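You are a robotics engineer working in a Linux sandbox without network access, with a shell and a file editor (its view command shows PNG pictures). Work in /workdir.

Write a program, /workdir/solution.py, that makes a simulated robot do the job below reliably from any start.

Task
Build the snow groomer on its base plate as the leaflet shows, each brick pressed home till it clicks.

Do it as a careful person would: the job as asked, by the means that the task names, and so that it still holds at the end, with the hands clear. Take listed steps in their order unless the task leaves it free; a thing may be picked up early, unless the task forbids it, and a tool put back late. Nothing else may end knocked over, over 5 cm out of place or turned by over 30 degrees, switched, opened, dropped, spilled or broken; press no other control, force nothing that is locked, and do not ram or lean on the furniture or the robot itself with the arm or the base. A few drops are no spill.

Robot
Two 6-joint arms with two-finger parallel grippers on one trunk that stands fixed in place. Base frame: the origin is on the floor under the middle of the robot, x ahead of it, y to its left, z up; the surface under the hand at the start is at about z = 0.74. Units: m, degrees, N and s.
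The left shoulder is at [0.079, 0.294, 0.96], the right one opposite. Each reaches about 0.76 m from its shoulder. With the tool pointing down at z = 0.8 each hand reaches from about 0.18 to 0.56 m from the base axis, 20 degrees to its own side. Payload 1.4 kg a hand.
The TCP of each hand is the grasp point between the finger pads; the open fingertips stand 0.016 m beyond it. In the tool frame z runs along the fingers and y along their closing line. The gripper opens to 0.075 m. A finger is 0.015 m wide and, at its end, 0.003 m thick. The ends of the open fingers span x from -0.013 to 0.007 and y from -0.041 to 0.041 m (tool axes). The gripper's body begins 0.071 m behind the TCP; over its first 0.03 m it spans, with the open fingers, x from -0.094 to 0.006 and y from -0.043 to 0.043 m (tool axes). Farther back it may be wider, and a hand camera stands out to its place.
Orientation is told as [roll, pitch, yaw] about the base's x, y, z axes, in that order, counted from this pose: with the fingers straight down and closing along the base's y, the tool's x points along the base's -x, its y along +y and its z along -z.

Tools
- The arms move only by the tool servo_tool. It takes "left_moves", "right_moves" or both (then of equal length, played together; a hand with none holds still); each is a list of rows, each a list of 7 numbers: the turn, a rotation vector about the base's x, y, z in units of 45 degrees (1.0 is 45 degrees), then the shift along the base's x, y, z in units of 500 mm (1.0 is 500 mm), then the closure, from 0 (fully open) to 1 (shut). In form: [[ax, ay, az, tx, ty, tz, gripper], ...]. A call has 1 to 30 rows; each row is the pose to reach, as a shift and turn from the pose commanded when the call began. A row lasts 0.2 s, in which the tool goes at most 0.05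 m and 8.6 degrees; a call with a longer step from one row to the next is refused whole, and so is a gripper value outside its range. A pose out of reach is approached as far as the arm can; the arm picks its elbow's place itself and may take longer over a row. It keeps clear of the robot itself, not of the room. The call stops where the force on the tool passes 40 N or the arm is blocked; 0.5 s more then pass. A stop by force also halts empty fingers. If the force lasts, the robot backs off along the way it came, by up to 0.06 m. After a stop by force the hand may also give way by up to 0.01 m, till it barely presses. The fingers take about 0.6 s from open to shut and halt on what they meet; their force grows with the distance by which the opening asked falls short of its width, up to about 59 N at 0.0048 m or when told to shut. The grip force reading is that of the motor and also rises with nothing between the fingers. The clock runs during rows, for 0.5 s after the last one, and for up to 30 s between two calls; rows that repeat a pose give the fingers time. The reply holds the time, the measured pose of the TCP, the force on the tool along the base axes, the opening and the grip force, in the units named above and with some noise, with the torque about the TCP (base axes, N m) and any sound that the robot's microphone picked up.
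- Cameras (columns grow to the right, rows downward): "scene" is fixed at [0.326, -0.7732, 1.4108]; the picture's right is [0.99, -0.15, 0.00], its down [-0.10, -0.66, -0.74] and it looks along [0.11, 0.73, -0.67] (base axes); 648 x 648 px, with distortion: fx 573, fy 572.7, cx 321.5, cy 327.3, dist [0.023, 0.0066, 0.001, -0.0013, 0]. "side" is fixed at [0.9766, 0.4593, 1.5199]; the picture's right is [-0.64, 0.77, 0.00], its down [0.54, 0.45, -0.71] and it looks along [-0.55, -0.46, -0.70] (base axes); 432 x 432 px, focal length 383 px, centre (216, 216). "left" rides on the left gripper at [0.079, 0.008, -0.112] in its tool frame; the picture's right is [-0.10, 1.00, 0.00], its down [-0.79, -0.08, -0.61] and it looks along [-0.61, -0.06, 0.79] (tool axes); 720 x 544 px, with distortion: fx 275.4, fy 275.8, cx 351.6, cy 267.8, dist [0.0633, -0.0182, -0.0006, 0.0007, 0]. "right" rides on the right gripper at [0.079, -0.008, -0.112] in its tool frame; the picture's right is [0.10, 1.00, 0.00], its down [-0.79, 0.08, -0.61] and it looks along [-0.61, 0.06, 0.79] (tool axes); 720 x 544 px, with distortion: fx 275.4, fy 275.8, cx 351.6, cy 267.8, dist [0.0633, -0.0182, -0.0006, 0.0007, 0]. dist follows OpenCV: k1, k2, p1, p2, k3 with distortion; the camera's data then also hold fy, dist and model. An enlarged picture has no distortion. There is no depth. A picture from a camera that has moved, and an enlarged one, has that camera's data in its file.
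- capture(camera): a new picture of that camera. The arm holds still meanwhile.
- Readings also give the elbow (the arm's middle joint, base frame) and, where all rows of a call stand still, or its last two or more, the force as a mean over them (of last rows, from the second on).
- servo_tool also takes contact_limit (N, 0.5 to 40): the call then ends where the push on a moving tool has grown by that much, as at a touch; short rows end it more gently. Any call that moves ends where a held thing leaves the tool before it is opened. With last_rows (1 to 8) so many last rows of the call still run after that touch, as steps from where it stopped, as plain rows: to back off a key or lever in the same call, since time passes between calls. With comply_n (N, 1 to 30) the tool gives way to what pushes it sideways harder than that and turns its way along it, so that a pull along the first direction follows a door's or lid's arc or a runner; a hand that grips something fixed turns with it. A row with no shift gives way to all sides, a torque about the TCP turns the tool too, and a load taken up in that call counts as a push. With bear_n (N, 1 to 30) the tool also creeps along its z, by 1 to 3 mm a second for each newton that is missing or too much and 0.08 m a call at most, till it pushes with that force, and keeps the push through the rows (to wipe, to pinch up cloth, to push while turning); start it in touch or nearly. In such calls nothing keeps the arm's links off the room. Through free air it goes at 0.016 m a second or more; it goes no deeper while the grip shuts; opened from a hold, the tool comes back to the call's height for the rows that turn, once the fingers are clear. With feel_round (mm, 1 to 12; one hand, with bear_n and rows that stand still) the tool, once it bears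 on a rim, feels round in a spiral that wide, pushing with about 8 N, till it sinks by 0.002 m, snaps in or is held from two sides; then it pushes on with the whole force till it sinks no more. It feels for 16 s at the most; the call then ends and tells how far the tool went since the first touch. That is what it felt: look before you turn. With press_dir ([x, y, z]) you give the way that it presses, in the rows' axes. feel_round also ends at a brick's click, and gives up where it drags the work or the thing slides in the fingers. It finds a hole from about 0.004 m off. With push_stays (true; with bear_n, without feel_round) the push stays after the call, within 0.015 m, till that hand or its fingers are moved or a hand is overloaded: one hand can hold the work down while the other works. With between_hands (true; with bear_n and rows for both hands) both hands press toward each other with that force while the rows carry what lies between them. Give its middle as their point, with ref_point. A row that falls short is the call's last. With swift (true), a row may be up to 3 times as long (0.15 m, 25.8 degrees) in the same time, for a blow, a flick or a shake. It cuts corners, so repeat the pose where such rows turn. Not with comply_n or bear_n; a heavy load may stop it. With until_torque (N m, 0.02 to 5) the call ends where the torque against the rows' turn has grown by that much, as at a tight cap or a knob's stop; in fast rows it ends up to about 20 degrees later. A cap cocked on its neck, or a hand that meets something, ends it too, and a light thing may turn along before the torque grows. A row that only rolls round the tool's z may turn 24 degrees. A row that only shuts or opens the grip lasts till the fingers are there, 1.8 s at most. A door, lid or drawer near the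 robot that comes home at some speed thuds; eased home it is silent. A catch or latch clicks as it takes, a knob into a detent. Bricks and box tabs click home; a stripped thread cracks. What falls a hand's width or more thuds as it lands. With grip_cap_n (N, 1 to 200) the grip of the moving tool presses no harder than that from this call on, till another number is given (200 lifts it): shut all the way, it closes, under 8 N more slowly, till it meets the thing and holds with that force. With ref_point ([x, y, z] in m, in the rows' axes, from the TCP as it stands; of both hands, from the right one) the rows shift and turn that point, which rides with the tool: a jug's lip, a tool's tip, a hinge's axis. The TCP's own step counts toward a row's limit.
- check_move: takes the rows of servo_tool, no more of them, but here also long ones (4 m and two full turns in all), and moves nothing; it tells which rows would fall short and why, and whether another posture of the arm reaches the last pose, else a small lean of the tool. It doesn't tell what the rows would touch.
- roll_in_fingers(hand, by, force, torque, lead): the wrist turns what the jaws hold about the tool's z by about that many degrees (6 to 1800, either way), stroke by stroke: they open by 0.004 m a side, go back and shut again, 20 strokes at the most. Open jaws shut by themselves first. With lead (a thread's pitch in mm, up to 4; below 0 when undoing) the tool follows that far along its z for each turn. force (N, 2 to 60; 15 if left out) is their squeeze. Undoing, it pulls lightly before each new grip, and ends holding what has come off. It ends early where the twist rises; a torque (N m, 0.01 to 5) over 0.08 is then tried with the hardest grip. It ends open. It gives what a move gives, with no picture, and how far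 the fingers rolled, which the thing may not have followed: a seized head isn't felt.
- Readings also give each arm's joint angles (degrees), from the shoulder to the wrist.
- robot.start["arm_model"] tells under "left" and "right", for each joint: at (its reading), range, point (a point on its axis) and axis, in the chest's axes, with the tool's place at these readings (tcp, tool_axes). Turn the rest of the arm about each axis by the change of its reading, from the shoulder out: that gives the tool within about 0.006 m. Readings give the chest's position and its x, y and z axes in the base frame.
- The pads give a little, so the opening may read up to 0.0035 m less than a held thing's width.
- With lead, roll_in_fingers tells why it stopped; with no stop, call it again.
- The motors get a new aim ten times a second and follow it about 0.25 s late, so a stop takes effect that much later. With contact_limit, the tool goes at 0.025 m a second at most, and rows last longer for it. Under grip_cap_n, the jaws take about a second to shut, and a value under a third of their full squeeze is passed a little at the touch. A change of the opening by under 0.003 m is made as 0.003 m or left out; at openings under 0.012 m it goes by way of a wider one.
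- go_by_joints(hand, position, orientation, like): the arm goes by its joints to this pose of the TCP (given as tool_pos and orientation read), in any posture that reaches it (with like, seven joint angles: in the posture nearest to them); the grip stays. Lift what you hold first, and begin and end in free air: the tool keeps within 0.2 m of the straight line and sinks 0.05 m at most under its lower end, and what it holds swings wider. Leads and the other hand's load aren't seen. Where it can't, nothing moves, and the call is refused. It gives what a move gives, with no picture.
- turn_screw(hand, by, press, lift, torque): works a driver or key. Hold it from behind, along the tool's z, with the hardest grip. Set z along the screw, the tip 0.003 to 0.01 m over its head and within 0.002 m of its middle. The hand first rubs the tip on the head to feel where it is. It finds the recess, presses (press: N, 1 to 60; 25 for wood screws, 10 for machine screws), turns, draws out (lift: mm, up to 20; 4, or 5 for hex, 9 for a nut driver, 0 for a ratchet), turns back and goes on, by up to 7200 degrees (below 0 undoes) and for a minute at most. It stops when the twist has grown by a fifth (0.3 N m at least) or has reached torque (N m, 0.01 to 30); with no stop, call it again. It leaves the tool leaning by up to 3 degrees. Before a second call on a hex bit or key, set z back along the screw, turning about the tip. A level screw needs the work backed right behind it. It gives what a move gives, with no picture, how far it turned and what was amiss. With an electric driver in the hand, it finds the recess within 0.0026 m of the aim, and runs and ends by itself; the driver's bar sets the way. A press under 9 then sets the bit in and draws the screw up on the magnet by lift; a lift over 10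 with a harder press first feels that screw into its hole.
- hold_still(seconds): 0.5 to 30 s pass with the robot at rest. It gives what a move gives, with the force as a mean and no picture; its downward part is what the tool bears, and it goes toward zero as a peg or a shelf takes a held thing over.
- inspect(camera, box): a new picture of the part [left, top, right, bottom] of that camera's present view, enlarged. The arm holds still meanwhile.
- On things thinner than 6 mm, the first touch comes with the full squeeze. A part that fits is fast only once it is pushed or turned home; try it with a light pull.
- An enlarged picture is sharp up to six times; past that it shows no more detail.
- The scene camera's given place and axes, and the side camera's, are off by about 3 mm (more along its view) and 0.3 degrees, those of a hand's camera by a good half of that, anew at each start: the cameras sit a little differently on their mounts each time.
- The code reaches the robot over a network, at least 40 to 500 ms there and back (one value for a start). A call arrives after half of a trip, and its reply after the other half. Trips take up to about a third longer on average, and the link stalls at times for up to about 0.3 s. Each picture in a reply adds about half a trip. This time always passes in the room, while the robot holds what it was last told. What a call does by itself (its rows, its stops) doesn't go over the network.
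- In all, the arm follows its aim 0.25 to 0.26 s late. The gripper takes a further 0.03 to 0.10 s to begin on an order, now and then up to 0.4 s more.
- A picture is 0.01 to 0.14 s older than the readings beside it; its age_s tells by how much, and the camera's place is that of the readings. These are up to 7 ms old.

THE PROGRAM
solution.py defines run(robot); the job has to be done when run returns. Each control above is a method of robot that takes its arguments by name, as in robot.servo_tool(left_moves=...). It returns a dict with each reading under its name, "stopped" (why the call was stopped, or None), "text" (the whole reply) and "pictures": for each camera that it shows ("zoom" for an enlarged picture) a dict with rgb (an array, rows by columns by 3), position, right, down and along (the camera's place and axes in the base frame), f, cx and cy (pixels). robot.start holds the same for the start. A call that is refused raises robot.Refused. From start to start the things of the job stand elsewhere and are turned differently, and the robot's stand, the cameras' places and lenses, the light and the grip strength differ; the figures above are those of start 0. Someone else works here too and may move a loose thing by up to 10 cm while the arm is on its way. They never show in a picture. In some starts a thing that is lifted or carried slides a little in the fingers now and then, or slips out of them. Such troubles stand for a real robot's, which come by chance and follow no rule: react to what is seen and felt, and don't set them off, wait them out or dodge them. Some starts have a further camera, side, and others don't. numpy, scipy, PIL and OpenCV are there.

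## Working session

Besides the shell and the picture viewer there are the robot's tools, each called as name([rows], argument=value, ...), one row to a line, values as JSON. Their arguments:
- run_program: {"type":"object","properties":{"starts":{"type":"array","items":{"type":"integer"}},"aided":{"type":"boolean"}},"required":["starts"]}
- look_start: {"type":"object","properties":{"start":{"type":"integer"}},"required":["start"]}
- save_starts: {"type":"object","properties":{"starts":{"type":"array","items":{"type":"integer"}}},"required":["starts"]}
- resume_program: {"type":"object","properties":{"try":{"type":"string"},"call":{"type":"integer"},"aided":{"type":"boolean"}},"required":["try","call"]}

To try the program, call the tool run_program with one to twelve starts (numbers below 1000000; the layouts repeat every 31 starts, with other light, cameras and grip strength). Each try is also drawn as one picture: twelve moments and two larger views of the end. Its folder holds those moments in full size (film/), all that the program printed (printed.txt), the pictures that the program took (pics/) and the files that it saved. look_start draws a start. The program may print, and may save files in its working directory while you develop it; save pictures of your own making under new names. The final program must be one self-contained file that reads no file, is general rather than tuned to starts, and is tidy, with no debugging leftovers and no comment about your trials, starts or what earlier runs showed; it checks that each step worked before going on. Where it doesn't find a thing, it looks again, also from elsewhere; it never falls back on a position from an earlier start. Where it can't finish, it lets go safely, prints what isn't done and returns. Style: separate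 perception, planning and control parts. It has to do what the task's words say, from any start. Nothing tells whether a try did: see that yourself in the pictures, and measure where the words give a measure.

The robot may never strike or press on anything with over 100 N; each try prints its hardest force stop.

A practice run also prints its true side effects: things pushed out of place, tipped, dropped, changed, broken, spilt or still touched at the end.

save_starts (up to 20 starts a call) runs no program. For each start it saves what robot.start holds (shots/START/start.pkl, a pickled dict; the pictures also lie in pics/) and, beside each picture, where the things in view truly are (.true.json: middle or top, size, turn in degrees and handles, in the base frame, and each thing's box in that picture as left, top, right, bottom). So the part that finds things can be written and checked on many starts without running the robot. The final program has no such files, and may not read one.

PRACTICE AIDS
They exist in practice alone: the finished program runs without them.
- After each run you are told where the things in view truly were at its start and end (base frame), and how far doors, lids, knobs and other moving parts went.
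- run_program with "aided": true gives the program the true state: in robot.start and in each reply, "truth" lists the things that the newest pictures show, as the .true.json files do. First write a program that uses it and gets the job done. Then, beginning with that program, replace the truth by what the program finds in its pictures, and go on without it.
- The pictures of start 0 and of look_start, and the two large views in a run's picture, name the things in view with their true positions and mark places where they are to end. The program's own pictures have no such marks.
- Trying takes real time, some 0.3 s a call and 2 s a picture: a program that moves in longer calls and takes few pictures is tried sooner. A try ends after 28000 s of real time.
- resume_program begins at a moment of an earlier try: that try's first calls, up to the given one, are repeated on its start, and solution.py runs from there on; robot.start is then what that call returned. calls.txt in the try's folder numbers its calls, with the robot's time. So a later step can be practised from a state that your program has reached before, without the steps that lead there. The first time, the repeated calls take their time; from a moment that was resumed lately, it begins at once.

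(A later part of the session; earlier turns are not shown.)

```bash
cd /workdir; sed -n '/STEP/,$p' runs/016_start34/trace.txt | cut -c1-150 | head -60
```

```text
[52] STEP BUILD grey 2x4 brick left 0/32 cost 0.2 from [0.342 0.21 ] to [-0.08  0.  ] t=92
[54]    near 0.81 -0.6 -5.0 -2.0 -0.2 -0.2 -0.4
[56]    near 0.82 0.2 -0.3 0.1 -0.2 0.0 0.1
[58]    shut 30.7 -0.1 -0.5 0.2 0.1 0.2 -0.3
[60]    held 0.77 0.0 1.2 -0.6 0.2 0.3 0.2
[62]    model 0.85 1.0 -0.4 -2.8 -0.3 -0.9 -0.4
[62]    E 1.9 1.0 30.2 0.1 0.4 1.0 | off 2.58 sc 0.73 0.85 F -0.7 0.1 0.4
[64]    E -0.3 0.6 13.0 -0.0 0.1 -0.3 | off 0.76 sc 0.74 0.79 F 1.6 -1.4 0.8
[66]    E 0.4 1.1 8.1 0.1 0.3 -0.3 | off 1.29 sc 0.76 0.85 F -3.6 2.4 0.0
[68]    E -0.2 0.8 4.3 0.0 0.0 -0.3 | off 0.89 sc 0.74 0.84 F 5.2 -4.4 1.4
[69]    bear 10   F 3.9 -1.0 12.2 
[70]    E -0.1 -0.1 3.0 -0.4 -0.8 0.2 | off 0.18 sc 0.75 0.85 F 3.9 -1.0 12.2
[71]    bear 30   F 1.8 0.3 29.5 
[72]    E -0.1 -0.1 0.7 -0.6 -1.1 0.1 | off 0.17 sc 0.75 0.85 F 1.8 0.3 29.5
[73]       ~ {} the force on the tool passed its limit at 41 N (the readings are from after the stop)
[74]    held 0.77 -0.0 0.2 0.1 0.9 0.0 0.0
[74]    E -0.1 -0.0 0.3 -0.0 -1.1 0.2 | off 0.16 sc 0.77 0.87 F -0.5 0.3 14.6
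[77] STEP relay yellow 2x4 slope right 30/64 cost 4.9 from [ 0.622 -0.447] to [ 0.55 -0.45] t=138
[80]    near 0.86 -5.7 -12.8 -1.9 -0.1 -0.3 1.2
[82]    near 0.90 0.2 0.4 0.1 -0.1 -0.0 0.2
[84]    shut 62.6 -0.8 -0.0 -1.2 0.1 -0.3 -0.0
[86]    held 0.88 -0.8 -0.6 -0.6 -0.0 0.4 -0.2
[88]    held 0.80 0.9 0.1 0.4 0.5 -1.4 -0.6
[90]       ~ {'contact_limit': 4} contact
[91] MISHAP something is in the way of the yellow 2x4 slope
[95]       ~ {'contact_limit': 4} contact
[99]    found  | missing 0
[99] STEP BUILD yellow 2x4 slope right 0/64 cost 0.7 from [ 0.55 -0.45] to [0.08 0.  ] t=178
[101]    near 0.83 -0.5 1.3 -1.2 0.2 -0.4 0.2
[103]    near 0.84 0.3 0.2 -0.6 0.3 -0.1 0.2
[105]    shut 62.6 0.3 -1.4 0.2 0.2 0.2 -0.4
[110]    model 0.87 -2.1 4.4 -0.6 -0.5 -0.0 1.0
[110]    E 2.0 -5.3 25.8 0.2 0.3 -1.1 | off 5.68 sc 0.81 0.87 F 0.2 -0.7 0.4
[112]    E -0.0 0.8 14.0 -0.3 0.3 -0.5 | off 0.88 sc 0.82 0.86 F -4.3 -0.2 1.1
[114]    E 0.0 0.8 8.0 0.3 -0.1 -0.0 | off 0.76 sc 0.82 0.79 F -0.7 0.9 2.0
[115]    bear 10   F -1.5 -1.3 12.3 
[116]    E -0.1 -0.2 3.3 0.1 0.1 -0.2 | off 0.23 sc 0.81 0.67 F -1.5 -1.3 12.3
[117]    bear 30   F 2.9 -2.4 30.6 
[118]    E 0.0 -0.2 0.6 -0.0 -0.2 -0.2 | off 0.22 sc 0.81 0.88 F 2.9 -2.4 30.6
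[119]       ~ {} the force on the tool passed its limit at 42 N (the readings are from after the stop)
[120]    model 0.39 0.5 3.3 3.3 -0.7 0.1 -0.5
[120] MISHAP the base plate isn't where it was
[122]    held 0.84 0.3 0.2 -0.7 0.6 0.3 0.2
[124]       ~ {'contact_limit': 4} contact
[125] MISHAP something is in the way of the yellow 2x4 slope
[129]       ~ {'contact_limit': 4} contact
[130] MISHAP something is in the way of the yellow 2x4 slope
[134]       ~ {'contact_limit': 4} contact
[135] MISHAP something is in the way of the yellow 2x4 slope
[139]       ~ {'contact_limit': 4} contact
[140] MISHAP something is in the way of the yellow 2x4 slope
[141] END cpu 49
```

```bash
cd /workdir; grep CAL runs/016_start53/trace.txt; sed -n '/STEP/,$p' runs/016_start53/trace.txt | grep -v 'found\|held' | sed 's/ sc .* F / F /; s/  */ /g' | cut -c1-130 | head -230
```

```text
[52] CAL right [-0.7, -0.4, 0.5, 2.9, 1.7, -0.1, -0.0, 0.2, 0.4] [-0.7, 0.6, 2.3, -0.3, 2.5, 0.9] tips True table 0.7414
[52] CAL left [0.7, 0.1, -0.1, -0.0, -0.6, 1.8, 0.4, 0.8, 1.4] [0.8, -0.0, 2.0, -0.7, -1.5, -0.7] tips True table 0.7414
[55] STEP BUILD grey 2x4 brick left 20/32 cost 2.5 from [0.608 0.243] to [-0.08 0. ] t=112
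[57] near 0.80 -0.7 0.2 -3.6 -0.1 0.2 0.1
[59] near 0.82 0.5 -0.2 -0.2 0.0 0.1 -0.1
[61] shut 30.7 1.2 -1.2 1.1 -0.1 0.0 -0.2
[65] model 0.81 -0.4 0.7 -1.0 -0.1 -0.1 -0.1
[65] E 2.3 -0.9 26.3 0.0 -0.2 -0.2 | off 2.52 F 0.7 0.2 0.0
[67] E 2.7 0.3 16.4 0.2 -0.4 -0.2 | off 2.81 F 0.6 -1.0 1.0
[69] E 0.2 0.5 8.3 -0.2 0.1 -0.0 | off 0.56 F 0.1 -0.4 0.8
[70] bear 10 F -1.1 -1.0 11.3 
[71] E -0.1 1.0 4.5 -0.2 0.1 -0.1 | off 1.01 F -1.1 -1.0 11.3
[72] bear 10 wipe F 1.2 -1.7 11.4 
[73] E -0.1 1.1 4.6 0.2 -0.2 -0.0 | off 1.09 F 1.2 -1.7 11.4
[76] E -2.1 -1.8 4.9 -0.5 0.4 -0.0 | off 2.77 F 2.3 -1.3 -1.2
[78] E -2.0 -0.9 7.7 -0.2 0.4 0.2 | off 2.29 F 2.7 -2.4 -1.0
[80] E 0.6 2.4 11.0 0.3 0.1 0.2 | off 2.53 F 0.9 0.0 0.6
[82] E -0.9 -2.2 4.9 -0.4 0.1 -0.2 | off 2.47 F 4.1 -2.7 -0.6
[83] bear 10 F -1.0 0.7 10.8 
[84] E -0.1 -0.2 3.3 0.3 -0.3 0.0 | off 0.24 F -1.0 0.7 10.8
[85] ~ {'bear_n': 30} heard: click
[85] bear 30 F -5.6 2.8 29.1 CLICK
[88] STEP BUILD yellow 2x4 slope right 10/64 cost 2.9 from [ 0.572 -0.365] to [0.08 0. ] t=165
[91] near 0.78 2.8 -10.8 1.0 -0.3 -0.8 -1.2
[93] near 0.80 0.2 -2.2 0.3 -0.2 -0.0 -0.3
[95] near 0.80 0.6 -0.5 0.8 -0.1 -0.1 -0.1
[97] shut 62.4 0.0 0.0 -0.7 0.2 -0.5 -0.2
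[101] model 0.81 -1.6 -0.1 0.8 0.3 0.2 0.3
[101] E 0.8 0.1 25.7 -0.6 0.4 -0.2 | off 0.88 F 0.3 0.2 0.3
[103] E -0.3 0.6 13.0 -0.1 -0.0 -0.1 | off 0.67 F -4.2 -1.6 -0.4
[105] E -0.2 -0.4 7.5 -0.4 -0.1 -0.1 | off 0.43 F -2.6 -0.5 -0.3
[106] bear 10 F -3.8 -1.3 10.4 
[107] E 0.1 0.0 3.1 -0.1 -0.1 0.1 | off 0.12 F -3.8 -1.3 10.4
[108] ~ {'bear_n': 30} heard: click
[108] bear 30 F -3.7 -3.0 28.4 CLICK
[111] STEP BUILD black 2x2 slope right 0/32 cost 0.2 from [ 0.356 -0.339] to [ 0.032 -0.032] t=205
[113] near 0.75 -1.7 5.4 -0.5 -0.0 0.8 -1.4
[115] near 0.74 -0.2 0.6 -0.6 0.2 0.1 -0.1
[117] shut 30.7 0.6 -0.9 0.9 -0.1 -0.1 0.0
[121] model 0.80 -0.1 1.3 1.8 0.1 0.3 -0.0
[121] E 1.8 1.9 23.1 0.2 -0.1 -0.5 | off 2.69 F -0.2 0.8 2.0
[123] E 1.6 1.2 12.3 0.3 -0.5 -0.4 | off 2.11 F 1.5 0.4 0.1
[125] E 0.8 1.0 9.3 -0.0 -0.3 -0.2 | off 1.26 F -1.9 -1.3 0.4
[127] E -1.2 2.1 7.0 -0.2 0.3 0.7 | off 2.40 F -2.8 -3.1 0.8
[129] E -0.3 0.4 5.2 -0.2 0.2 0.3 | off 0.49 F 1.8 2.4 -0.3
[130] bear 10 F -0.7 0.8 10.6 
[131] E -1.1 1.6 4.0 0.4 -0.1 0.5 | off 1.90 F -0.7 0.8 10.6
[132] bear 10 wipe F 2.7 3.1 10.5 
[133] E -1.0 1.6 4.3 1.0 0.2 0.7 | off 1.83 F 2.7 3.1 10.5
[136] E 2.0 -3.1 5.8 -0.3 -0.2 0.8 | off 3.87 F -0.6 -0.5 -1.7
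[138] E -1.4 2.3 10.0 0.1 0.5 0.4 | off 2.68 F 0.9 0.1 1.7
[140] E -0.7 0.7 7.7 -0.5 0.2 -0.2 | off 1.06 F -5.1 -2.3 0.9
[142] E 0.6 -0.0 5.8 -0.7 0.2 0.0 | off 0.62 F 2.0 0.1 1.1
[143] bear 10 F -0.5 0.5 12.3 
[144] E -0.2 -0.1 -0.1 -0.4 -0.3 0.1 | off 0.26 F -0.5 0.5 12.3
[145] bear 30 F -1.5 4.1 29.7 
[146] E -0.2 -0.1 -0.6 0.1 -1.7 0.1 | off 0.24 F -1.5 4.1 29.7
[147] ~ {} the force on the tool passed its limit at 41 N (the readings are from after the stop) heard: click
[148] E -0.2 -0.0 -0.6 0.3 -2.0 -0.0 | off 0.16 F -0.4 1.0 17.6
[151] STEP relay black 2x2 slope right 20/32t cost 4.7 from [ 0.583 -0.143] to [ 0.57 -0.25] t=261
[153] near 0.79 9.1 7.4 0.9 0.4 -0.0 -1.7
[155] near 0.76 1.0 0.1 0.1 0.0 -0.1 -0.1
[160] ~ {'contact_limit': 3} contact
[161] MISHAP the right hand didn't come down on the face that it aimed at
[163] STEP relay black 2x2 slope right 30/32t cost 5.0 from [ 0.592 -0.152] to [ 0.57 -0.25] t=279
[165] near 0.81 -2.8 -1.5 2.1 0.4 -0.1 0.2
[167] near 0.80 0.0 -0.4 0.2 0.0 -0.0 0.0
[172] ~ {'contact_limit': 3} contact
[173] shut 30.7 -2.0 -0.2 -0.7 0.1 -0.0 0.1
[179] ~ {'contact_limit': 4} contact
[181] STEP BUILD black 2x2 slope right 0/32 cost 0.2 from [ 0.574 -0.25 ] to [0.032 0.032] t=304
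[183] near 0.72 -0.1 3.2 3.1 0.2 -0.0 0.5
[185] near 0.70 0.1 0.3 -0.6 -0.1 -0.1 -0.0
[187] shut 30.7 -0.4 -2.4 1.3 0.1 0.3 -0.4
[191] model 0.74 0.4 1.5 1.9 0.2 0.2 -0.1
[191] E 1.0 0.2 21.0 -0.0 -0.4 0.8 | off 1.12 F 0.3 -0.5 0.7
[193] E -0.0 2.3 13.3 -0.2 -0.4 0.0 | off 2.27 F -5.2 -2.8 0.9
[195] E 1.1 0.1 5.1 -1.0 0.1 0.1 | off 1.14 F 3.8 1.6 -0.5
[197] E 0.6 0.8 5.6 -0.6 0.6 -0.1 | off 1.00 F 4.8 2.6 -1.3
[199] E -0.1 0.9 6.5 -0.2 0.3 -0.1 | off 0.94 F 4.3 2.4 -1.1
[201] E -1.0 2.2 7.9 0.3 0.4 -0.1 | off 2.45 F -0.2 -1.3 -0.2
[202] bear 10 F -3.7 -0.5 9.5 
[203] E -2.1 3.1 4.2 1.1 -0.3 0.2 | off 3.75 F -3.7 -0.5 9.5
[204] ~ {'bear_n': 20, 'feel_round': 3} the right tool went since the first touch: [0.0002, -0.0003, -0.0003]
[204] bear 20 {'feel_round': 3} F 2.1 3.8 10.0 
[205] E -1.7 3.2 4.0 1.2 -1.0 -1.5 | off 3.88 F 2.1 3.8 10.0
[208] E -1.0 3.6 3.8 1.6 -1.0 -1.3 | off 3.98 F 1.1 1.4 -1.3
[210] E -0.5 1.7 7.3 -0.0 0.5 0.2 | off 1.69 F 0.2 -0.2 -0.1
[212] E -0.6 1.8 7.1 0.3 0.3 0.0 | off 1.89 F -0.6 -0.1 0.3
[214] E -1.4 3.4 10.3 0.6 0.3 -0.1 | off 3.72 F -5.0 -1.3 0.8
[215] bear 10 F 2.6 3.0 14.0 
[216] E -0.3 2.0 3.7 0.7 -0.3 0.1 | off 2.02 F 2.6 3.0 14.0
[217] bear 10 wipe F 4.9 2.2 11.3 
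[218] E -0.3 2.0 4.0 1.4 -0.1 0.1 | off 1.98 F 4.9 2.2 11.3
[221] E 1.0 -1.8 5.3 -0.4 -0.3 0.6 | off 2.18 F 3.0 1.5 -1.1
[223] E -0.3 1.2 9.4 -0.3 0.2 0.2 | off 1.25 F -3.5 -1.7 0.2
[225] E 0.4 -0.5 6.0 -1.1 0.2 0.3 | off 0.71 F -0.9 -0.7 0.1
[227] E 1.0 1.4 5.7 -0.8 -0.2 0.1 | off 1.70 F 4.9 1.4 -1.0
[228] bear 10 F 1.6 1.7 10.9 
[229] E 0.2 2.3 4.0 0.3 -0.7 0.3 | off 2.23 F 1.6 1.7 10.9
[230] ~ {'bear_n': 20, 'feel_round': 3} the right tool went since the first touch: [-0.0002, -0.0004, 0.0001]
[230] bear 20 {'feel_round': 3} F -2.7 -1.5 8.0 
[231] E 0.5 2.4 4.1 1.1 -0.7 -0.8 | off 2.62 F -2.7 -1.5 8.0
[234] E -0.8 1.1 5.9 0.8 -0.3 -0.6 | off 1.44 F -0.9 -0.1 -0.5
[236] E -0.7 0.0 8.3 -0.3 -0.2 0.2 | off 0.70 F -3.7 -1.1 0.6
[237] bear 10 F -4.0 -0.6 10.7 
[238] E -0.1 -1.1 3.8 -0.3 -0.5 0.3 | off 1.10 F -4.0 -0.6 10.7
[239] bear 10 wipe F -5.7 1.3 11.8 
[240] E -0.0 -1.0 3.9 -0.8 -0.7 0.3 | off 1.02 F -5.7 1.3 11.8
[243] E -0.8 1.3 4.6 -0.6 -0.4 0.1 | off 1.53 F -3.3 -1.5 -0.1
[245] E 0.7 0.9 4.8 -0.8 0.3 0.3 | off 1.10 F -1.7 -1.5 -0.9
[247] E 0.4 2.2 7.6 -0.3 0.5 0.1 | off 2.18 F 6.0 2.8 -1.3
[249] E -0.2 1.4 7.1 0.2 -0.1 -0.1 | off 1.43 F 4.1 2.3 -0.8
[250] bear 10 F 1.0 2.7 11.7 
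[251] E -0.8 2.5 4.2 1.3 -0.7 0.0 | off 2.63 F 1.0 2.7 11.7
[252] ~ {'bear_n': 20, 'feel_round': 3} the right tool went since the first touch: [-0.0003, -0.0003, -0.0001]
[252] bear 20 {'feel_round': 3} F -2.7 0.0 8.5 
[253] E -0.7 2.1 3.9 0.9 -0.8 -0.6 | off 2.27 F -2.7 0.0 8.5
[256] E -1.0 3.7 5.8 1.2 -0.5 -0.6 | off 3.93 F -2.0 -0.7 -0.7
[258] E -0.1 2.3 8.6 -0.0 0.2 0.2 | off 2.28 F -3.1 -0.3 0.7
[260] E 1.6 -0.4 5.0 -0.2 -0.1 0.1 | off 1.64 F 3.0 1.0 -0.5
[262] E -0.1 2.9 9.8 0.3 0.2 0.0 | off 2.86 F -3.7 -1.4 -0.2
[263] bear 10 F -1.6 0.7 11.9 
[264] E 0.2 2.2 4.1 0.6 -0.3 -0.0 | off 2.21 F -1.6 0.7 11.9
[265] bear 10 wipe F 2.8 1.8 12.1 
[266] E 0.3 2.2 4.3 1.5 -0.3 0.1 | off 2.20 F 2.8 1.8 12.1
[269] E 0.8 -3.4 4.3 -0.1 -0.2 0.4 | off 3.52 F 1.9 0.2 -1.4
[270] MISHAP the black 2x2 slope doesn't go onto its studs
[274] ~ {'contact_limit': 4} contact
[278] STEP BUILD black 2x2 slope right 10/32 cost 0.8 from [ 0.567 -0.252] to [0.032 0.032] t=468
[280] near 0.76 -0.9 -5.5 1.5 -1.3 0.4 -3.5
[282] near 0.72 0.0 -0.1 0.6 0.4 0.5 -0.5
[284] shut 30.4 -0.2 -0.1 -0.6 -0.2 0.0 0.2
[289] model 0.75 -1.6 -1.1 1.7 0.2 0.3 0.3
[289] E 0.8 4.1 23.6 0.2 -1.6 -0.3 | off 4.24 F -1.0 -1.0 1.9
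[291] E -2.1 -1.8 9.2 -0.8 -0.2 0.5 | off 2.87 F 4.5 2.2 -1.0
[293] E 0.7 2.0 7.9 -0.3 -0.1 0.1 | off 2.10 F 3.5 2.4 -0.9
[295] E 0.8 1.9 5.5 -0.1 -0.2 0.1 | off 2.02 F 5.3 2.0 -1.7
[297] E 1.0 1.5 6.4 -0.2 -0.0 0.2 | off 1.77 F 2.0 1.4 -1.4
[299] E 0.7 1.7 7.1 -0.2 -0.1 0.2 | off 1.85 F -2.1 -1.1 -0.9
[300] bear 10 F -3.1 -1.5 10.9 
[301] E -0.3 3.6 4.3 0.4 0.1 0.1 | off 3.65 F -3.1 -1.5 10.9
[302] ~ {'bear_n': 20, 'feel_round': 3} the right tool went since the first touch: [-0.0001, -0.0001, 0.0]
[302] bear 20 {'feel_round': 3} F 3.4 -0.1 10.5 
[303] E 0.0 3.9 4.5 1.1 -0.1 -0.9 | off 3.98 F 3.4 -0.1 10.5
[306] E 1.0 0.3 6.5 0.2 -0.5 -0.1 | off 1.12 F 3.4 0.7 -0.2
[308] E -0.7 0.6 7.2 0.1 -0.2 0.2 | off 0.93 F -1.3 -0.6 -0.2
[310] E -1.3 1.7 8.4 0.3 -0.2 0.2 | off 2.15 F -3.4 -1.0 0.1
[312] E 0.1 -1.2 5.5 -0.3 -0.3 0.3 | off 1.22 F 4.8 1.4 -0.5
[313] bear 10 F -3.1 -1.8 10.9 
[314] E -0.8 0.6 4.1 0.1 -0.1 0.4 | off 0.99 F -3.1 -1.8 10.9
[315] bear 10 wipe F 2.4 1.7 11.3 
[316] E -0.8 0.6 4.3 0.7 0.3 0.3 | off 1.00 F 2.4 1.7 11.3
[319] E 1.4 -3.3 4.6 -0.1 -0.1 0.3 | off 3.64 F 2.2 0.7 -1.4
[321] E -1.1 2.4 10.4 0.3 -0.0 0.3 | off 2.63 F -4.9 -1.9 1.1
[323] E -0.3 2.4 9.1 0.3 -0.2 0.3 | off 2.38 F -1.2 -1.4 1.9
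[325] E 1.3 0.2 5.6 -0.4 0.2 0.2 | off 1.39 F -5.4 -1.9 0.5
[326] bear 10 F -3.4 -1.1 10.4 
[327] E 1.3 0.4 3.8 -0.2 0.0 0.1 | off 1.41 F -3.4 -1.1 10.4
[328] bear 20 {'feel_round': 3} F 0.7 -0.2 2.9 CLICK
[329] E -0.2 -0.0 -0.3 -0.5 -1.6 -0.1 | off 0.19 F 0.7 -0.2 2.9
[329] bear 30 F 0.7 -0.2 2.9 CLICK
[332] STEP BUILD black 2x4 brick right 0/32 cost 0.2 from [ 0.324 -0.108] to [-0.016 -0.032] t=564
[334] near 0.76 4.9 -0.1 -0.2 0.5 0.1 -1.2
[336] near 0.76 0.5 -1.2 -0.3 0.0 0.0 -0.3
[338] shut 30.7 0.4 0.3 1.4 0.0 0.0 0.1
[342] model 0.76 1.1 1.0 3.0 0.1 0.4 -0.3
[342] E -0.5 3.2 35.2 -0.2 0.0 -0.3 | off 3.27 F 2.6 1.2 -0.4
[344] E 0.8 1.5 32.3 -0.1 -0.1 -0.3 | off 1.75 F 1.4 2.1 -0.2
[346] E 1.7 1.9 8.6 0.0 -0.2 -0.2 | off 2.65 F 0.0 -0.2 1.7
[348] E 0.2 0.4 6.0 -0.3 -0.1 -0.2 | off 0.52 F 0.4 1.2 0.2
[349] bear 10 F 2.2 1.4 10.2 
[350] E 0.9 1.2 4.0 0.1 -0.3 -0.1 | off 1.55 F 2.2 1.4 10.2
[351] bear 10 wipe F 3.1 5.0 10.8 
[352] E 1.0 1.3 4.1 0.5 -1.3 -0.1 | off 1.63 F 3.1 5.0 10.8
[355] E -0.8 -0.4 4.6 -0.2 -0.6 -0.2 | off 0.99 F 2.9 3.1 -1.1
[357] E 1.1 0.2 11.3 -0.0 0.0 0.1 | off 1.19 F -3.8 -1.5 1.4
[359] E 1.4 0.2 7.4 -0.2 0.2 0.0 | off 1.40 F -3.4 -3.5 1.0
[361] E 1.5 0.2 7.3 -0.2 0.2 0.0 | off 1.55 F -4.1 -1.7 0.5
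[362] bear 10 F 1.5 1.7 11.6 
[363] E 1.3 -0.1 4.1 -0.3 0.2 0.0 | off 1.30 F 1.5 1.7 11.6
[364] ~ {'bear_n': 20, 'feel_round': 3} the right tool went since the first touch: [0.0012, 0.0014, -0.0038]
[364] bear 20 {'feel_round': 3} F 4.1 4.2 10.2 
[365] E 0.1 -0.1 0.4 -0.0 -1.8 0.0 | off 0.12 F 4.1 4.2 10.2
[366] bear 30 F -2.0 0.0 28.9 
[367] E 0.1 -0.0 0.4 -0.0 -2.1 0.0 | off 0.16 F -2.0 0.0 28.9
[368] ~ {} the force on the tool passed its limit at 40 N (the readings are from after the stop)
[369] E 0.1 -0.0 0.4 -0.1 -1.8 0.0 | off 0.14 F -0.1 0.6 15.1
[372] STEP BUILD black 2x4 brick right 10/32 cost 0.8 from [0.357 0.115] to [-0.016 0.032] t=633
[374] near 0.78 -1.8 2.1 5.5 0.9 0.7 0.1
[376] near 0.78 -1.0 0.2 0.2 0.1 -0.0 0.1
[378] shut 30.4 -0.5 1.1 -1.6 0.1 -0.3 0.2
[382] model 0.65 -3.0 2.1 3.2 0.2 0.4 0.3
[382] E -0.4 -1.1 37.1 -0.3 0.2 -1.2 | off 1.51 F -2.8 -2.0 -0.1
[384] E -1.3 1.8 27.8 -0.1 0.6 0.2 | off 2.32 F 5.2 2.5 -0.7
[386] model 0.58 0.5 -0.7 -0.4 -0.0 -0.1 -0.0
[386] E 1.5 2.6 10.1 0.1 -0.2 0.3 | off 3.10 F 2.4 2.4 0.2
[388] model 0.56 1.9 1.2 0.5 0.0 0.1 -0.2
[388] E -0.7 0.9 4.5 -0.2 0.1 0.3 | off 1.26 F 4.5 3.4 -0.6
[390] model 0.57 0.1 -0.0 0.0 -0.0 -0.0 -0.0
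[390] E 1.7 0.8 7.0 0.0 -0.2 0.2 | off 1.99 F -0.2 0.0 -2.0
[392] model 0.57 -0.0 -0.0 0.0 -0.0 -0.0 0.0
[392] E 1.9 0.9 7.1 0.1 -0.2 0.2 | off 2.15 F -0.6 -0.2 -0.7
[393] bear 10 F 2.5 3.6 11.1 
[394] model 0.56 0.5 -0.7 -2.8 -0.2 -0.1 -0.0
[394] E 1.1 0.1 4.0 0.1 -0.2 0.1 | off 1.13 F 2.5 3.6 11.1
[395] ~ {'bear_n': 20, 'feel_round': 3} the right tool went since the first touch: [-0.0009, -0.0002, -0.0013]
[395] bear 20 {'feel_round': 3} F 2.4 2.1 8.5 
[396] model 0.55 -0.4 -0.5 0.5 0.0 -0.1 0.1
[396] E 0.0 0.2 2.9 -0.3 -0.5 -0.2 | off 0.25 F 2.4 2.1 8.5
[397] ~ {'bear_n': 30} heard: click
[397] bear 30 F -0.3 -0.9 28.6 CLICK
[400] STEP relay yellow 1x2 brick left 0/32 cost 3.2 from [0.467 0.096] to [0.39 0.09] t=687
[403] near 0.74 4.4 -0.9 -4.6 -0.1 0.0 0.8
[405] near 0.74 0.2 0.3 0.0 0.1 -0.1 0.1
[407] shut 30.9 0.2 0.9 0.4 -0.1 0.4 -0.2
[413] ~ {'contact_limit': 4} contact
[415] STEP BUILD yellow 1x2 brick right 0/32 cost 0.0 from [0.391 0.089] to [ 0.024 -0.032] t=713
[418] near 0.77 -3.5 4.4 3.1 0.5 0.7 -0.2
[420] near 0.79 -0.4 0.1 0.2 0.3 0.1 0.1
[422] shut 30.9 1.9 0.4 -0.8 -0.1 -0.1 -0.1
[426] model 0.71 0.9 0.1 2.7 0.3 0.2 -0.1
[426] E -0.3 -1.0 21.5 0.1 0.6 -0.7 | off 1.05 F 3.9 1.8 -0.8
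[428] E -0.0 -3.0 17.0 -0.4 0.2 -0.0 | off 3.04 F 0.8 1.1 0.3
[430] E -1.3 -2.9 7.6 -0.0 -0.2 0.0 | off 3.22 F -0.4 -1.0 1.5
[432] E -2.5 -1.0 5.2 0.4 -0.3 0.1 | off 2.70 F 0.4 -0.2 0.6
[434] E 1.5 -2.3 7.8 -0.1 -0.4 -0.1 | off 2.74 F 2.7 2.1 -0.9
[436] E -0.3 0.7 5.0 0.4 -0.0 -0.0 | off 0.76 F 2.7 1.4 -0.6
[437] bear 10 F 1.7 2.4 11.9 
[438] E -0.5 0.7 4.5 -0.5 0.8 0.4 | off 0.91 F 1.7 2.4 11.9
[439] bear 10 wipe F -4.2 -2.2 10.4 
[440] E -0.5 0.6 4.7 -0.0 1.2 0.1 | off 0.81 F -4.2 -2.2 10.4
```

```bash
cd /workdir; wc -l src/*.py dev/*.py; ls runs
```

```text
# Notes
## Leaflet (same 15 bricks in all 31 layouts). Plate 12 (u) x 8 (v), pitch 16 mm, brick 19.2 high, plates 6.4, studs ~4.2
step2: grey 2x4 u0-1 v2-5 L0; yellow slope 2x4 u10-11 v2-5 L0 (studs u=10, slopes to +u)
step3: black slope 2x2 u7-8 v1-2 and v5-6 L0 (studs u=7)
step4: black 2x4 u3-6 v1-2 and v5-6 L0
step5: yellow 1x2 u7 v1-2, v5-6 L1; red 2x6 u5-6 v1-6 L1
step6: red 2x6 u3-4 v1-6 L1
step7: white 2x4 u5-6 v2-5 L2
step8: red plate 2x4 u5-6 v2-5 L3; red slope 2x4 u3-4 v2-5 L2 (studs u=4, slopes to -u)
step9: grey round 1x1 u4 v2 L3; orange round 2x2 u5-6 v3-4 L3+1/3
shots/N/ hold start.pkl + truth for layouts 0..30
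   147 src/a_geometry.py
   146 src/b_bricks.py
   256 src/c_vision.py
   237 src/d_survey.py
   111 src/e_calib.py
   178 src/f_plan.py
   390 src/g_grasps.py
   142 src/h_arm.py
   289 src/i_work.py
   136 src/j_job.py
    19 dev/layouts.py
     4 dev/load.py
    26 dev/logs.py
    13 dev/mosaic.py
    10 dev/plot.py
    13 dev/rect.py
    17 dev/replay.py
    20 dev/sheet.py
    36 dev/test_plan.py
    16 dev/test_survey.py
    37 dev/tools.py
    47 dev/trace.py
  2290 total
003_start8
004_start8
005_start8
006_start8
007_start3
008_start0
009_start3
010_start3
011_start26
011_start3
012_start22
012_start26
013_start34
013_start54
013_start55
014_start34
015_start34
015_start51
015_start53
016_start34
016_start53
```

```bash
cd /workdir; cat src/a_geometry.py src/b_bricks.py
```

```text
"""Builds the snow groomer of the leaflet on its base plate."""
import functools
import itertools
from dataclasses import dataclass, field

import cv2
import numpy as np
from scipy.optimize import least_squares, linear_sum_assignment
from scipy.spatial import ConvexHull
from scipy.spatial.transform import Rotation

# ======================================================================================
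# Geometry
# ======================================================================================

UP = np.array([0.0, 0.0, 1.0])
TOOL_DOWN = np.diag([-1.0, 1.0, -1.0])


def unit(v):
    return v / np.maximum(np.linalg.norm(v, axis=-1, keepdims=True), 1e-12)


def wrap(angle, period=2 * np.pi):
    return (angle + period / 2) % period - period / 2


def frame(position=(0, 0, 0), rotation=None):
    pose = np.eye(4)
    pose[:3, 3] = position
    if rotation is not None:
        pose[:3, :3] = rotation
    return pose


def turn(vector):
    return cv2.Rodrigues(np.asarray(vector, float))[0]


def rotvec(rotation):
    return Rotation.from_matrix(rotation[:3, :3]).as_rotvec()


def twist(v):
    """The pose with shift v[:3] and rotation vector v[3:6]."""
    return frame(v[:3], turn(v[3:6]))


def twists(rows):
    poses = np.tile(np.eye(4), (len(rows), 1, 1))
    poses[:, :3, :3], poses[:, :3, 3] = Rotation.from_rotvec(rows[:, 3:]).as_matrix(), rows[:, :3]
    return poses


def untwist(pose):
    return np.r_[pose[:3, 3], rotvec(pose)]


def upright(x, y, z, yaw):
    return frame((x, y, z), turn(UP * yaw))


def yaw_of(pose):
    return np.arctan2(pose[1, 0] - pose[0, 1], pose[0, 0] + pose[1, 1])


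def tilt_of(pose):
    return np.arccos(np.clip(pose[2, 2], -1, 1))


def inv(pose):
    return frame(-pose[:3, :3].T @ pose[:3, 3], pose[:3, :3].T)


def apply(pose, points):
    return np.asarray(points) @ pose[:3, :3].T + pose[:3, 3]


def shifted(pose, shift):
    """One pose or a stack of them, moved along the base's axes."""
    return pose + frame(shift) - np.eye(4)


def raised(pose, height):
    return shifted(pose, UP * height)


def tool_rotation(heading, tilt):
    """The fingers close across the heading and point along it by the tilt; the camera is behind them."""
    return turn(UP * heading) @ turn([0, -tilt, 0]) @ TOOL_DOWN


def gap(a, b):
    """Distance and angle between two poses."""
    return np.linalg.norm(a[:3, 3] - b[:3, 3]), np.linalg.norm(rotvec(a[:3, :3] @ b[:3, :3].T))


class Kinematics:
    """One arm's joints, from the arm model in the start readings. Angles are in radians."""

    def __init__(self, model, chest):
        used = [i for i, axis in enumerate(model["axis"]) if np.any(axis)]
        self.used = used
        self.at = np.radians(model["at"])[used]
        self.low, self.high = np.radians(model["range"])[used].T
        self.points = np.array(model["point"])[used] + chest
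        self.axes = unit(np.array(model["axis"], float)[used])
        left, _, right = np.linalg.svd(np.array(model["tool_axes"]).T)
        self.tool = frame(np.array(model["tcp"]) + chest, left @ right)
        base, shoulder, elbow, wrist, roll = self.points[:5]
        self.base = base[:2]
        self.shoulder = np.array([np.linalg.norm(shoulder[:2] - base[:2]), shoulder[2]])
        self.upper, self.fore = np.linalg.norm(elbow - shoulder), np.linalg.norm(wrist - elbow)
        centre = roll + self.axes[4] * ((wrist - roll) @ self.axes[4])
        self.drop = np.linalg.norm(centre - wrist)
        self.centre = apply(inv(self.tool), centre)
        self.signs = np.array([self.axes[0, 2], 1, 1, 1,
                               np.sign(self.axes[4, :2] @ (shoulder - base)[:2]),
                               np.sign(self.axes[5] @ self.tool[:3, 2])])
        self.zero = np.zeros(6)
        self.zero = self.at - self.inverse(self.tool)

    def forward(self, q):
        pose = np.eye(4)
        for point, axis, angle in zip(self.points, self.axes, q - self.at):
            rotation = turn(axis * angle)
            pose = pose @ frame(point - rotation @ point, rotation)
        return pose @ self.tool

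    def inverse(self, pose):
        """Joint angles (elbow up) for one pose or a stack of them; NaN where out of reach."""
        x, z = pose[..., :3, 0], pose[..., :3, 2]
        centre = pose[..., :3, :3] @ self.centre + pose[..., :3, 3]
        out = centre[..., :2] - self.base
        azimuth = np.arctan2(out[..., 1], out[..., 0])
        radial = np.stack([np.cos(azimuth), np.sin(azimuth), 0 * azimuth], -1)
        normal = np.cross(UP, radial)
        pitch = np.arctan2((z * radial).sum(-1), z[..., 2]) % (2 * np.pi)
        roll = np.arcsin(np.clip((z * normal).sum(-1), -1, 1))
        back = unit(np.cross(normal, z))
        spin = np.arctan2((np.cross(back, x) * z).sum(-1), (back * x).sum(-1))
        r = np.linalg.norm(out, axis=-1) - self.drop * np.sin(pitch) - self.shoulder[0]
        h = centre[..., 2] - self.drop * np.cos(pitch) - self.shoulder[1]
        cosine = (r * r + h * h - self.upper ** 2 - self.fore ** 2) / (2 * self.upper * self.fore)
        bend = np.arccos(np.where(abs(cosine) <= 1, cosine, np.nan))
        lean = np.arctan2(r, h) - np.arctan2(self.fore * np.sin(bend), self.upper + self.fore * np.cos(bend))
        return np.stack([azimuth, lean, bend, pitch - lean - bend, roll, spin], -1) * self.signs + self.zero


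# ======================================================================================
# The bricks, the leaflet and the hand
# ======================================================================================

PITCH, BRICK, THIN = 0.016, 0.0192, 0.0064
STUD_HEIGHT, STUD_RADIUS, STUD_BORE = 0.0042, 0.00463, 0.00292
PLAY = 0.00025      # a side stands this far inside its grid line, and its lower edge as far up
LIP = 0.0069        # height of the low side of a slope


def hull_planes(points):
    return ConvexHull(points).equations


def line_samples(a, b, step):
    count = max(2, int(np.linalg.norm(b - a) / step))
    share = (np.arange(count)[:, None] + 0.5) / count
    return a + share * (b - a), np.tile(unit(b - a), (count, 1))


def ring_samples(centres, radius, count):
    a = 2 * np.pi * (np.arange(count) + 0.5) / count
    ring, along = np.c_[np.cos(a), np.sin(a), 0 * a], np.c_[-np.sin(a), np.cos(a), 0 * a]
    return (np.asarray(centres)[:, None] + radius * ring).reshape(-1, 3), np.tile(along, (len(centres), 1))


class Shape:
    """A kind of brick. Its origin is the middle of its underside; a slope falls toward +x."""

    def __init__(self, name, colour, nx, ny, height=BRICK, form="box"):
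        self.name, self.colour, self.height, self.form = name, colour, height, form
        self.half = np.array([nx, ny]) * PITCH / 2 - PLAY
        self.radius = self.half[0] if form == "round" else np.linalg.norm(self.half)
        self.period = 2 * np.pi if form == "slope" else np.pi / 2 if nx == ny else np.pi
        if form == "round" and nx == 1:
            self.period = np.pi / 6
        self.turns = np.array([upright(0, 0, 0, a) for a in np.arange(0, 2 * np.pi - 0.01, self.period)])
        self.studs = np.array([[(i - (nx - 1) / 2) * PITCH, (j - (ny - 1) / 2) * PITCH, height]
                               for i in range(1 if form == "slope" else nx) for j in range(ny)])
        hx, hy = self.half
        if form == "round":
            self.corners = ring_samples([[0, 0, PLAY], [0, 0, height]], hx, 24)[0]
            body = [ring_samples([[0, 0, z]], hx, 16 * nx + 12) for z in (PLAY, height)]
        else:
            section = [(-hx, PLAY), (hx, PLAY), (hx, height), (-hx, height)]
            if form == "slope":
                section[2:3] = [(hx, LIP), (0, height)]
            ends = np.array([[[x, y, z] for x, z in section] for y in (-hy, hy)])
            self.corners = ends.reshape(-1, 3)
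            edges = list(zip(*ends)) + [(end[i - 1], end[i]) for end in ends for i in range(len(end))]
            body = [line_samples(a, b, 0.002) for a, b in edges]
        self.planes = hull_planes(self.corners)
        tops = self.studs + UP * STUD_HEIGHT
        rings = [ring_samples(tops, STUD_RADIUS, 12), ring_samples(tops, STUD_BORE, 12),
                 ring_samples(self.studs, STUD_RADIUS, 12)]
        self.points = np.vstack([p for p, _ in body + rings])
        self.tangents = np.vstack([t for _, t in body + rings])
        self.on_body = np.arange(len(self.points)) < sum(len(p) for p, _ in body)
        self.outline = np.vstack([self.corners, ring_samples(tops, STUD_RADIUS, 8)[0]])

    def __repr__(self):
        return self.name


BASE_PLATE = Shape("base plate", "blue", 12, 8, THIN)
GREY_2X4 = Shape("grey 2x4 brick", "grey", 2, 4)
BLACK_2X4 = Shape("black 2x4 brick", "black", 2, 4)
WHITE_2X4 = Shape("white 2x4 brick", "white", 2, 4)
RED_2X6 = Shape("red 2x6 brick", "red", 2, 6)
RED_PLATE = Shape("red 2x4 plate", "red", 2, 4, THIN)
YELLOW_1X2 = Shape("yellow 1x2 brick", "yellow", 1, 2)
YELLOW_SLOPE = Shape("yellow 2x4 slope", "yellow", 2, 4, form="slope")
RED_SLOPE = Shape("red 2x4 slope", "red", 2, 4, form="slope")
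BLACK_SLOPE = Shape("black 2x2 slope", "black", 2, 2, form="slope")
GREY_ROUND = Shape("grey round brick", "grey", 1, 1, form="round")
ORANGE_ROUND = Shape("orange round brick", "orange", 2, 2, form="round")


@dataclass(eq=False)
class Seat:
    """Where the leaflet puts a brick: its middle in studs from the plate's corner stud."""
    step: int
    shape: Shape
    u: float
    v: float
    level: float
    turned: float = 0

    @property
    def pose(self):
        return upright((self.u - 5.5) * PITCH, (self.v - 3.5) * PITCH, THIN + self.level * BRICK,
                       np.radians(self.turned))


LEAFLET = [
    Seat(2, GREY_2X4, 0.5, 3.5, 0), Seat(2, YELLOW_SLOPE, 10.5, 3.5, 0),
    Seat(3, BLACK_SLOPE, 7.5, 1.5, 0), Seat(3, BLACK_SLOPE, 7.5, 5.5, 0),
    Seat(4, BLACK_2X4, 4.5, 1.5, 0, 90), Seat(4, BLACK_2X4, 4.5, 5.5, 0, 90),
    Seat(5, YELLOW_1X2, 7, 1.5, 1), Seat(5, YELLOW_1X2, 7, 5.5, 1), Seat(5, RED_2X6, 5.5, 3.5, 1),
    Seat(6, RED_2X6, 3.5, 3.5, 1),
    Seat(7, WHITE_2X4, 5.5, 3.5, 2),
    Seat(8, RED_PLATE, 5.5, 3.5, 3), Seat(8, RED_SLOPE, 3.5, 3.5, 2, 180),
    Seat(9, GREY_ROUND, 4, 2, 3), Seat(9, ORANGE_ROUND, 5.5, 3.5, 3 + THIN / BRICK),
]

TABLE = 0.74        # about; the true height is measured
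OPEN = 0.075
TIP = 0.016         # the fingertips' place along the tool's z
FINGER_POINT = np.array([0.0071, 0.0, 0.0138])       # between the fingers' corners that stand out in their camera
# Sections of a finger, from its tip up: z, least x, greatest x, thickness (tool frame).
FINGER = np.array([[TIP, -0.0055, 0.007, 0.0025], [-0.012, -0.030, 0.007, 0.0067],
                   [-0.033, -0.052, 0.008, 0.016], [-0.060, -0.097, 0.009, 0.028]])


def box_points(low, high, step=1.0):
    axes = [np.linspace(a, b, int((b - a) / step) + 2) for a, b in zip(low, high)]
    return np.array(list(itertools.product(*axes)))


# The gripper's body, the wrist motor, the camera's arm and the camera (tool frame).
HAND = np.vstack([box_points((-0.097, -0.055, -0.1), (0.009, 0.055, -0.06), 0.041),
                  box_points((-0.135, -0.03, -0.2), (-0.07, 0.03, -0.14)),
                  box_points((0.0, -0.008, -0.131), (0.075, 0.008, -0.13), 0.02),
                  apply(frame((0.086, 0, -0.122), turn([0, -0.66, 0])),
                        box_points((-0.011, -0.019, -0.011), (0.011, 0.019, 0.011), 0.02))])


def hand_blocks(opening, grown):
    """Corner points of the convex pieces of the hand that its own camera sees."""
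    fingers = [np.array([[x, side * (opening / 2 + y), z + grown] for z, x0, x1, thick in FINGER[i:i + 2]
                         for x in (x0 - grown, x1 + grown) for y in (-grown / 2, thick + grown)])
               for side in (-1, 1) for i in range(len(FINGER) - 1)]
    return fingers + [box_points((-0.097, -0.06, -0.12), (0.009 + grown, 0.06, -0.06 + grown))]


@functools.lru_cache(None)
def hand_points(narrowest, widest):
    """Points on the hand while the fingers move between two openings."""
    points = []
    for z in TIP - np.array([0, 3, 6, 10, 14, 19, 25, 32, 40, 50, 62]) / 1000:
        x0, x1, thick = (np.interp(-z, -FINGER[:, 0], FINGER[:, i]) for i in (1, 2, 3))
        points += [[x, side * y, z] for x in np.linspace(x0, x1, 3 + int((x1 - x0) / 0.02))
                   for y in (narrowest / 2, widest / 2 + thick) for side in (-1, 1)]
    return np.vstack([points, HAND])
```

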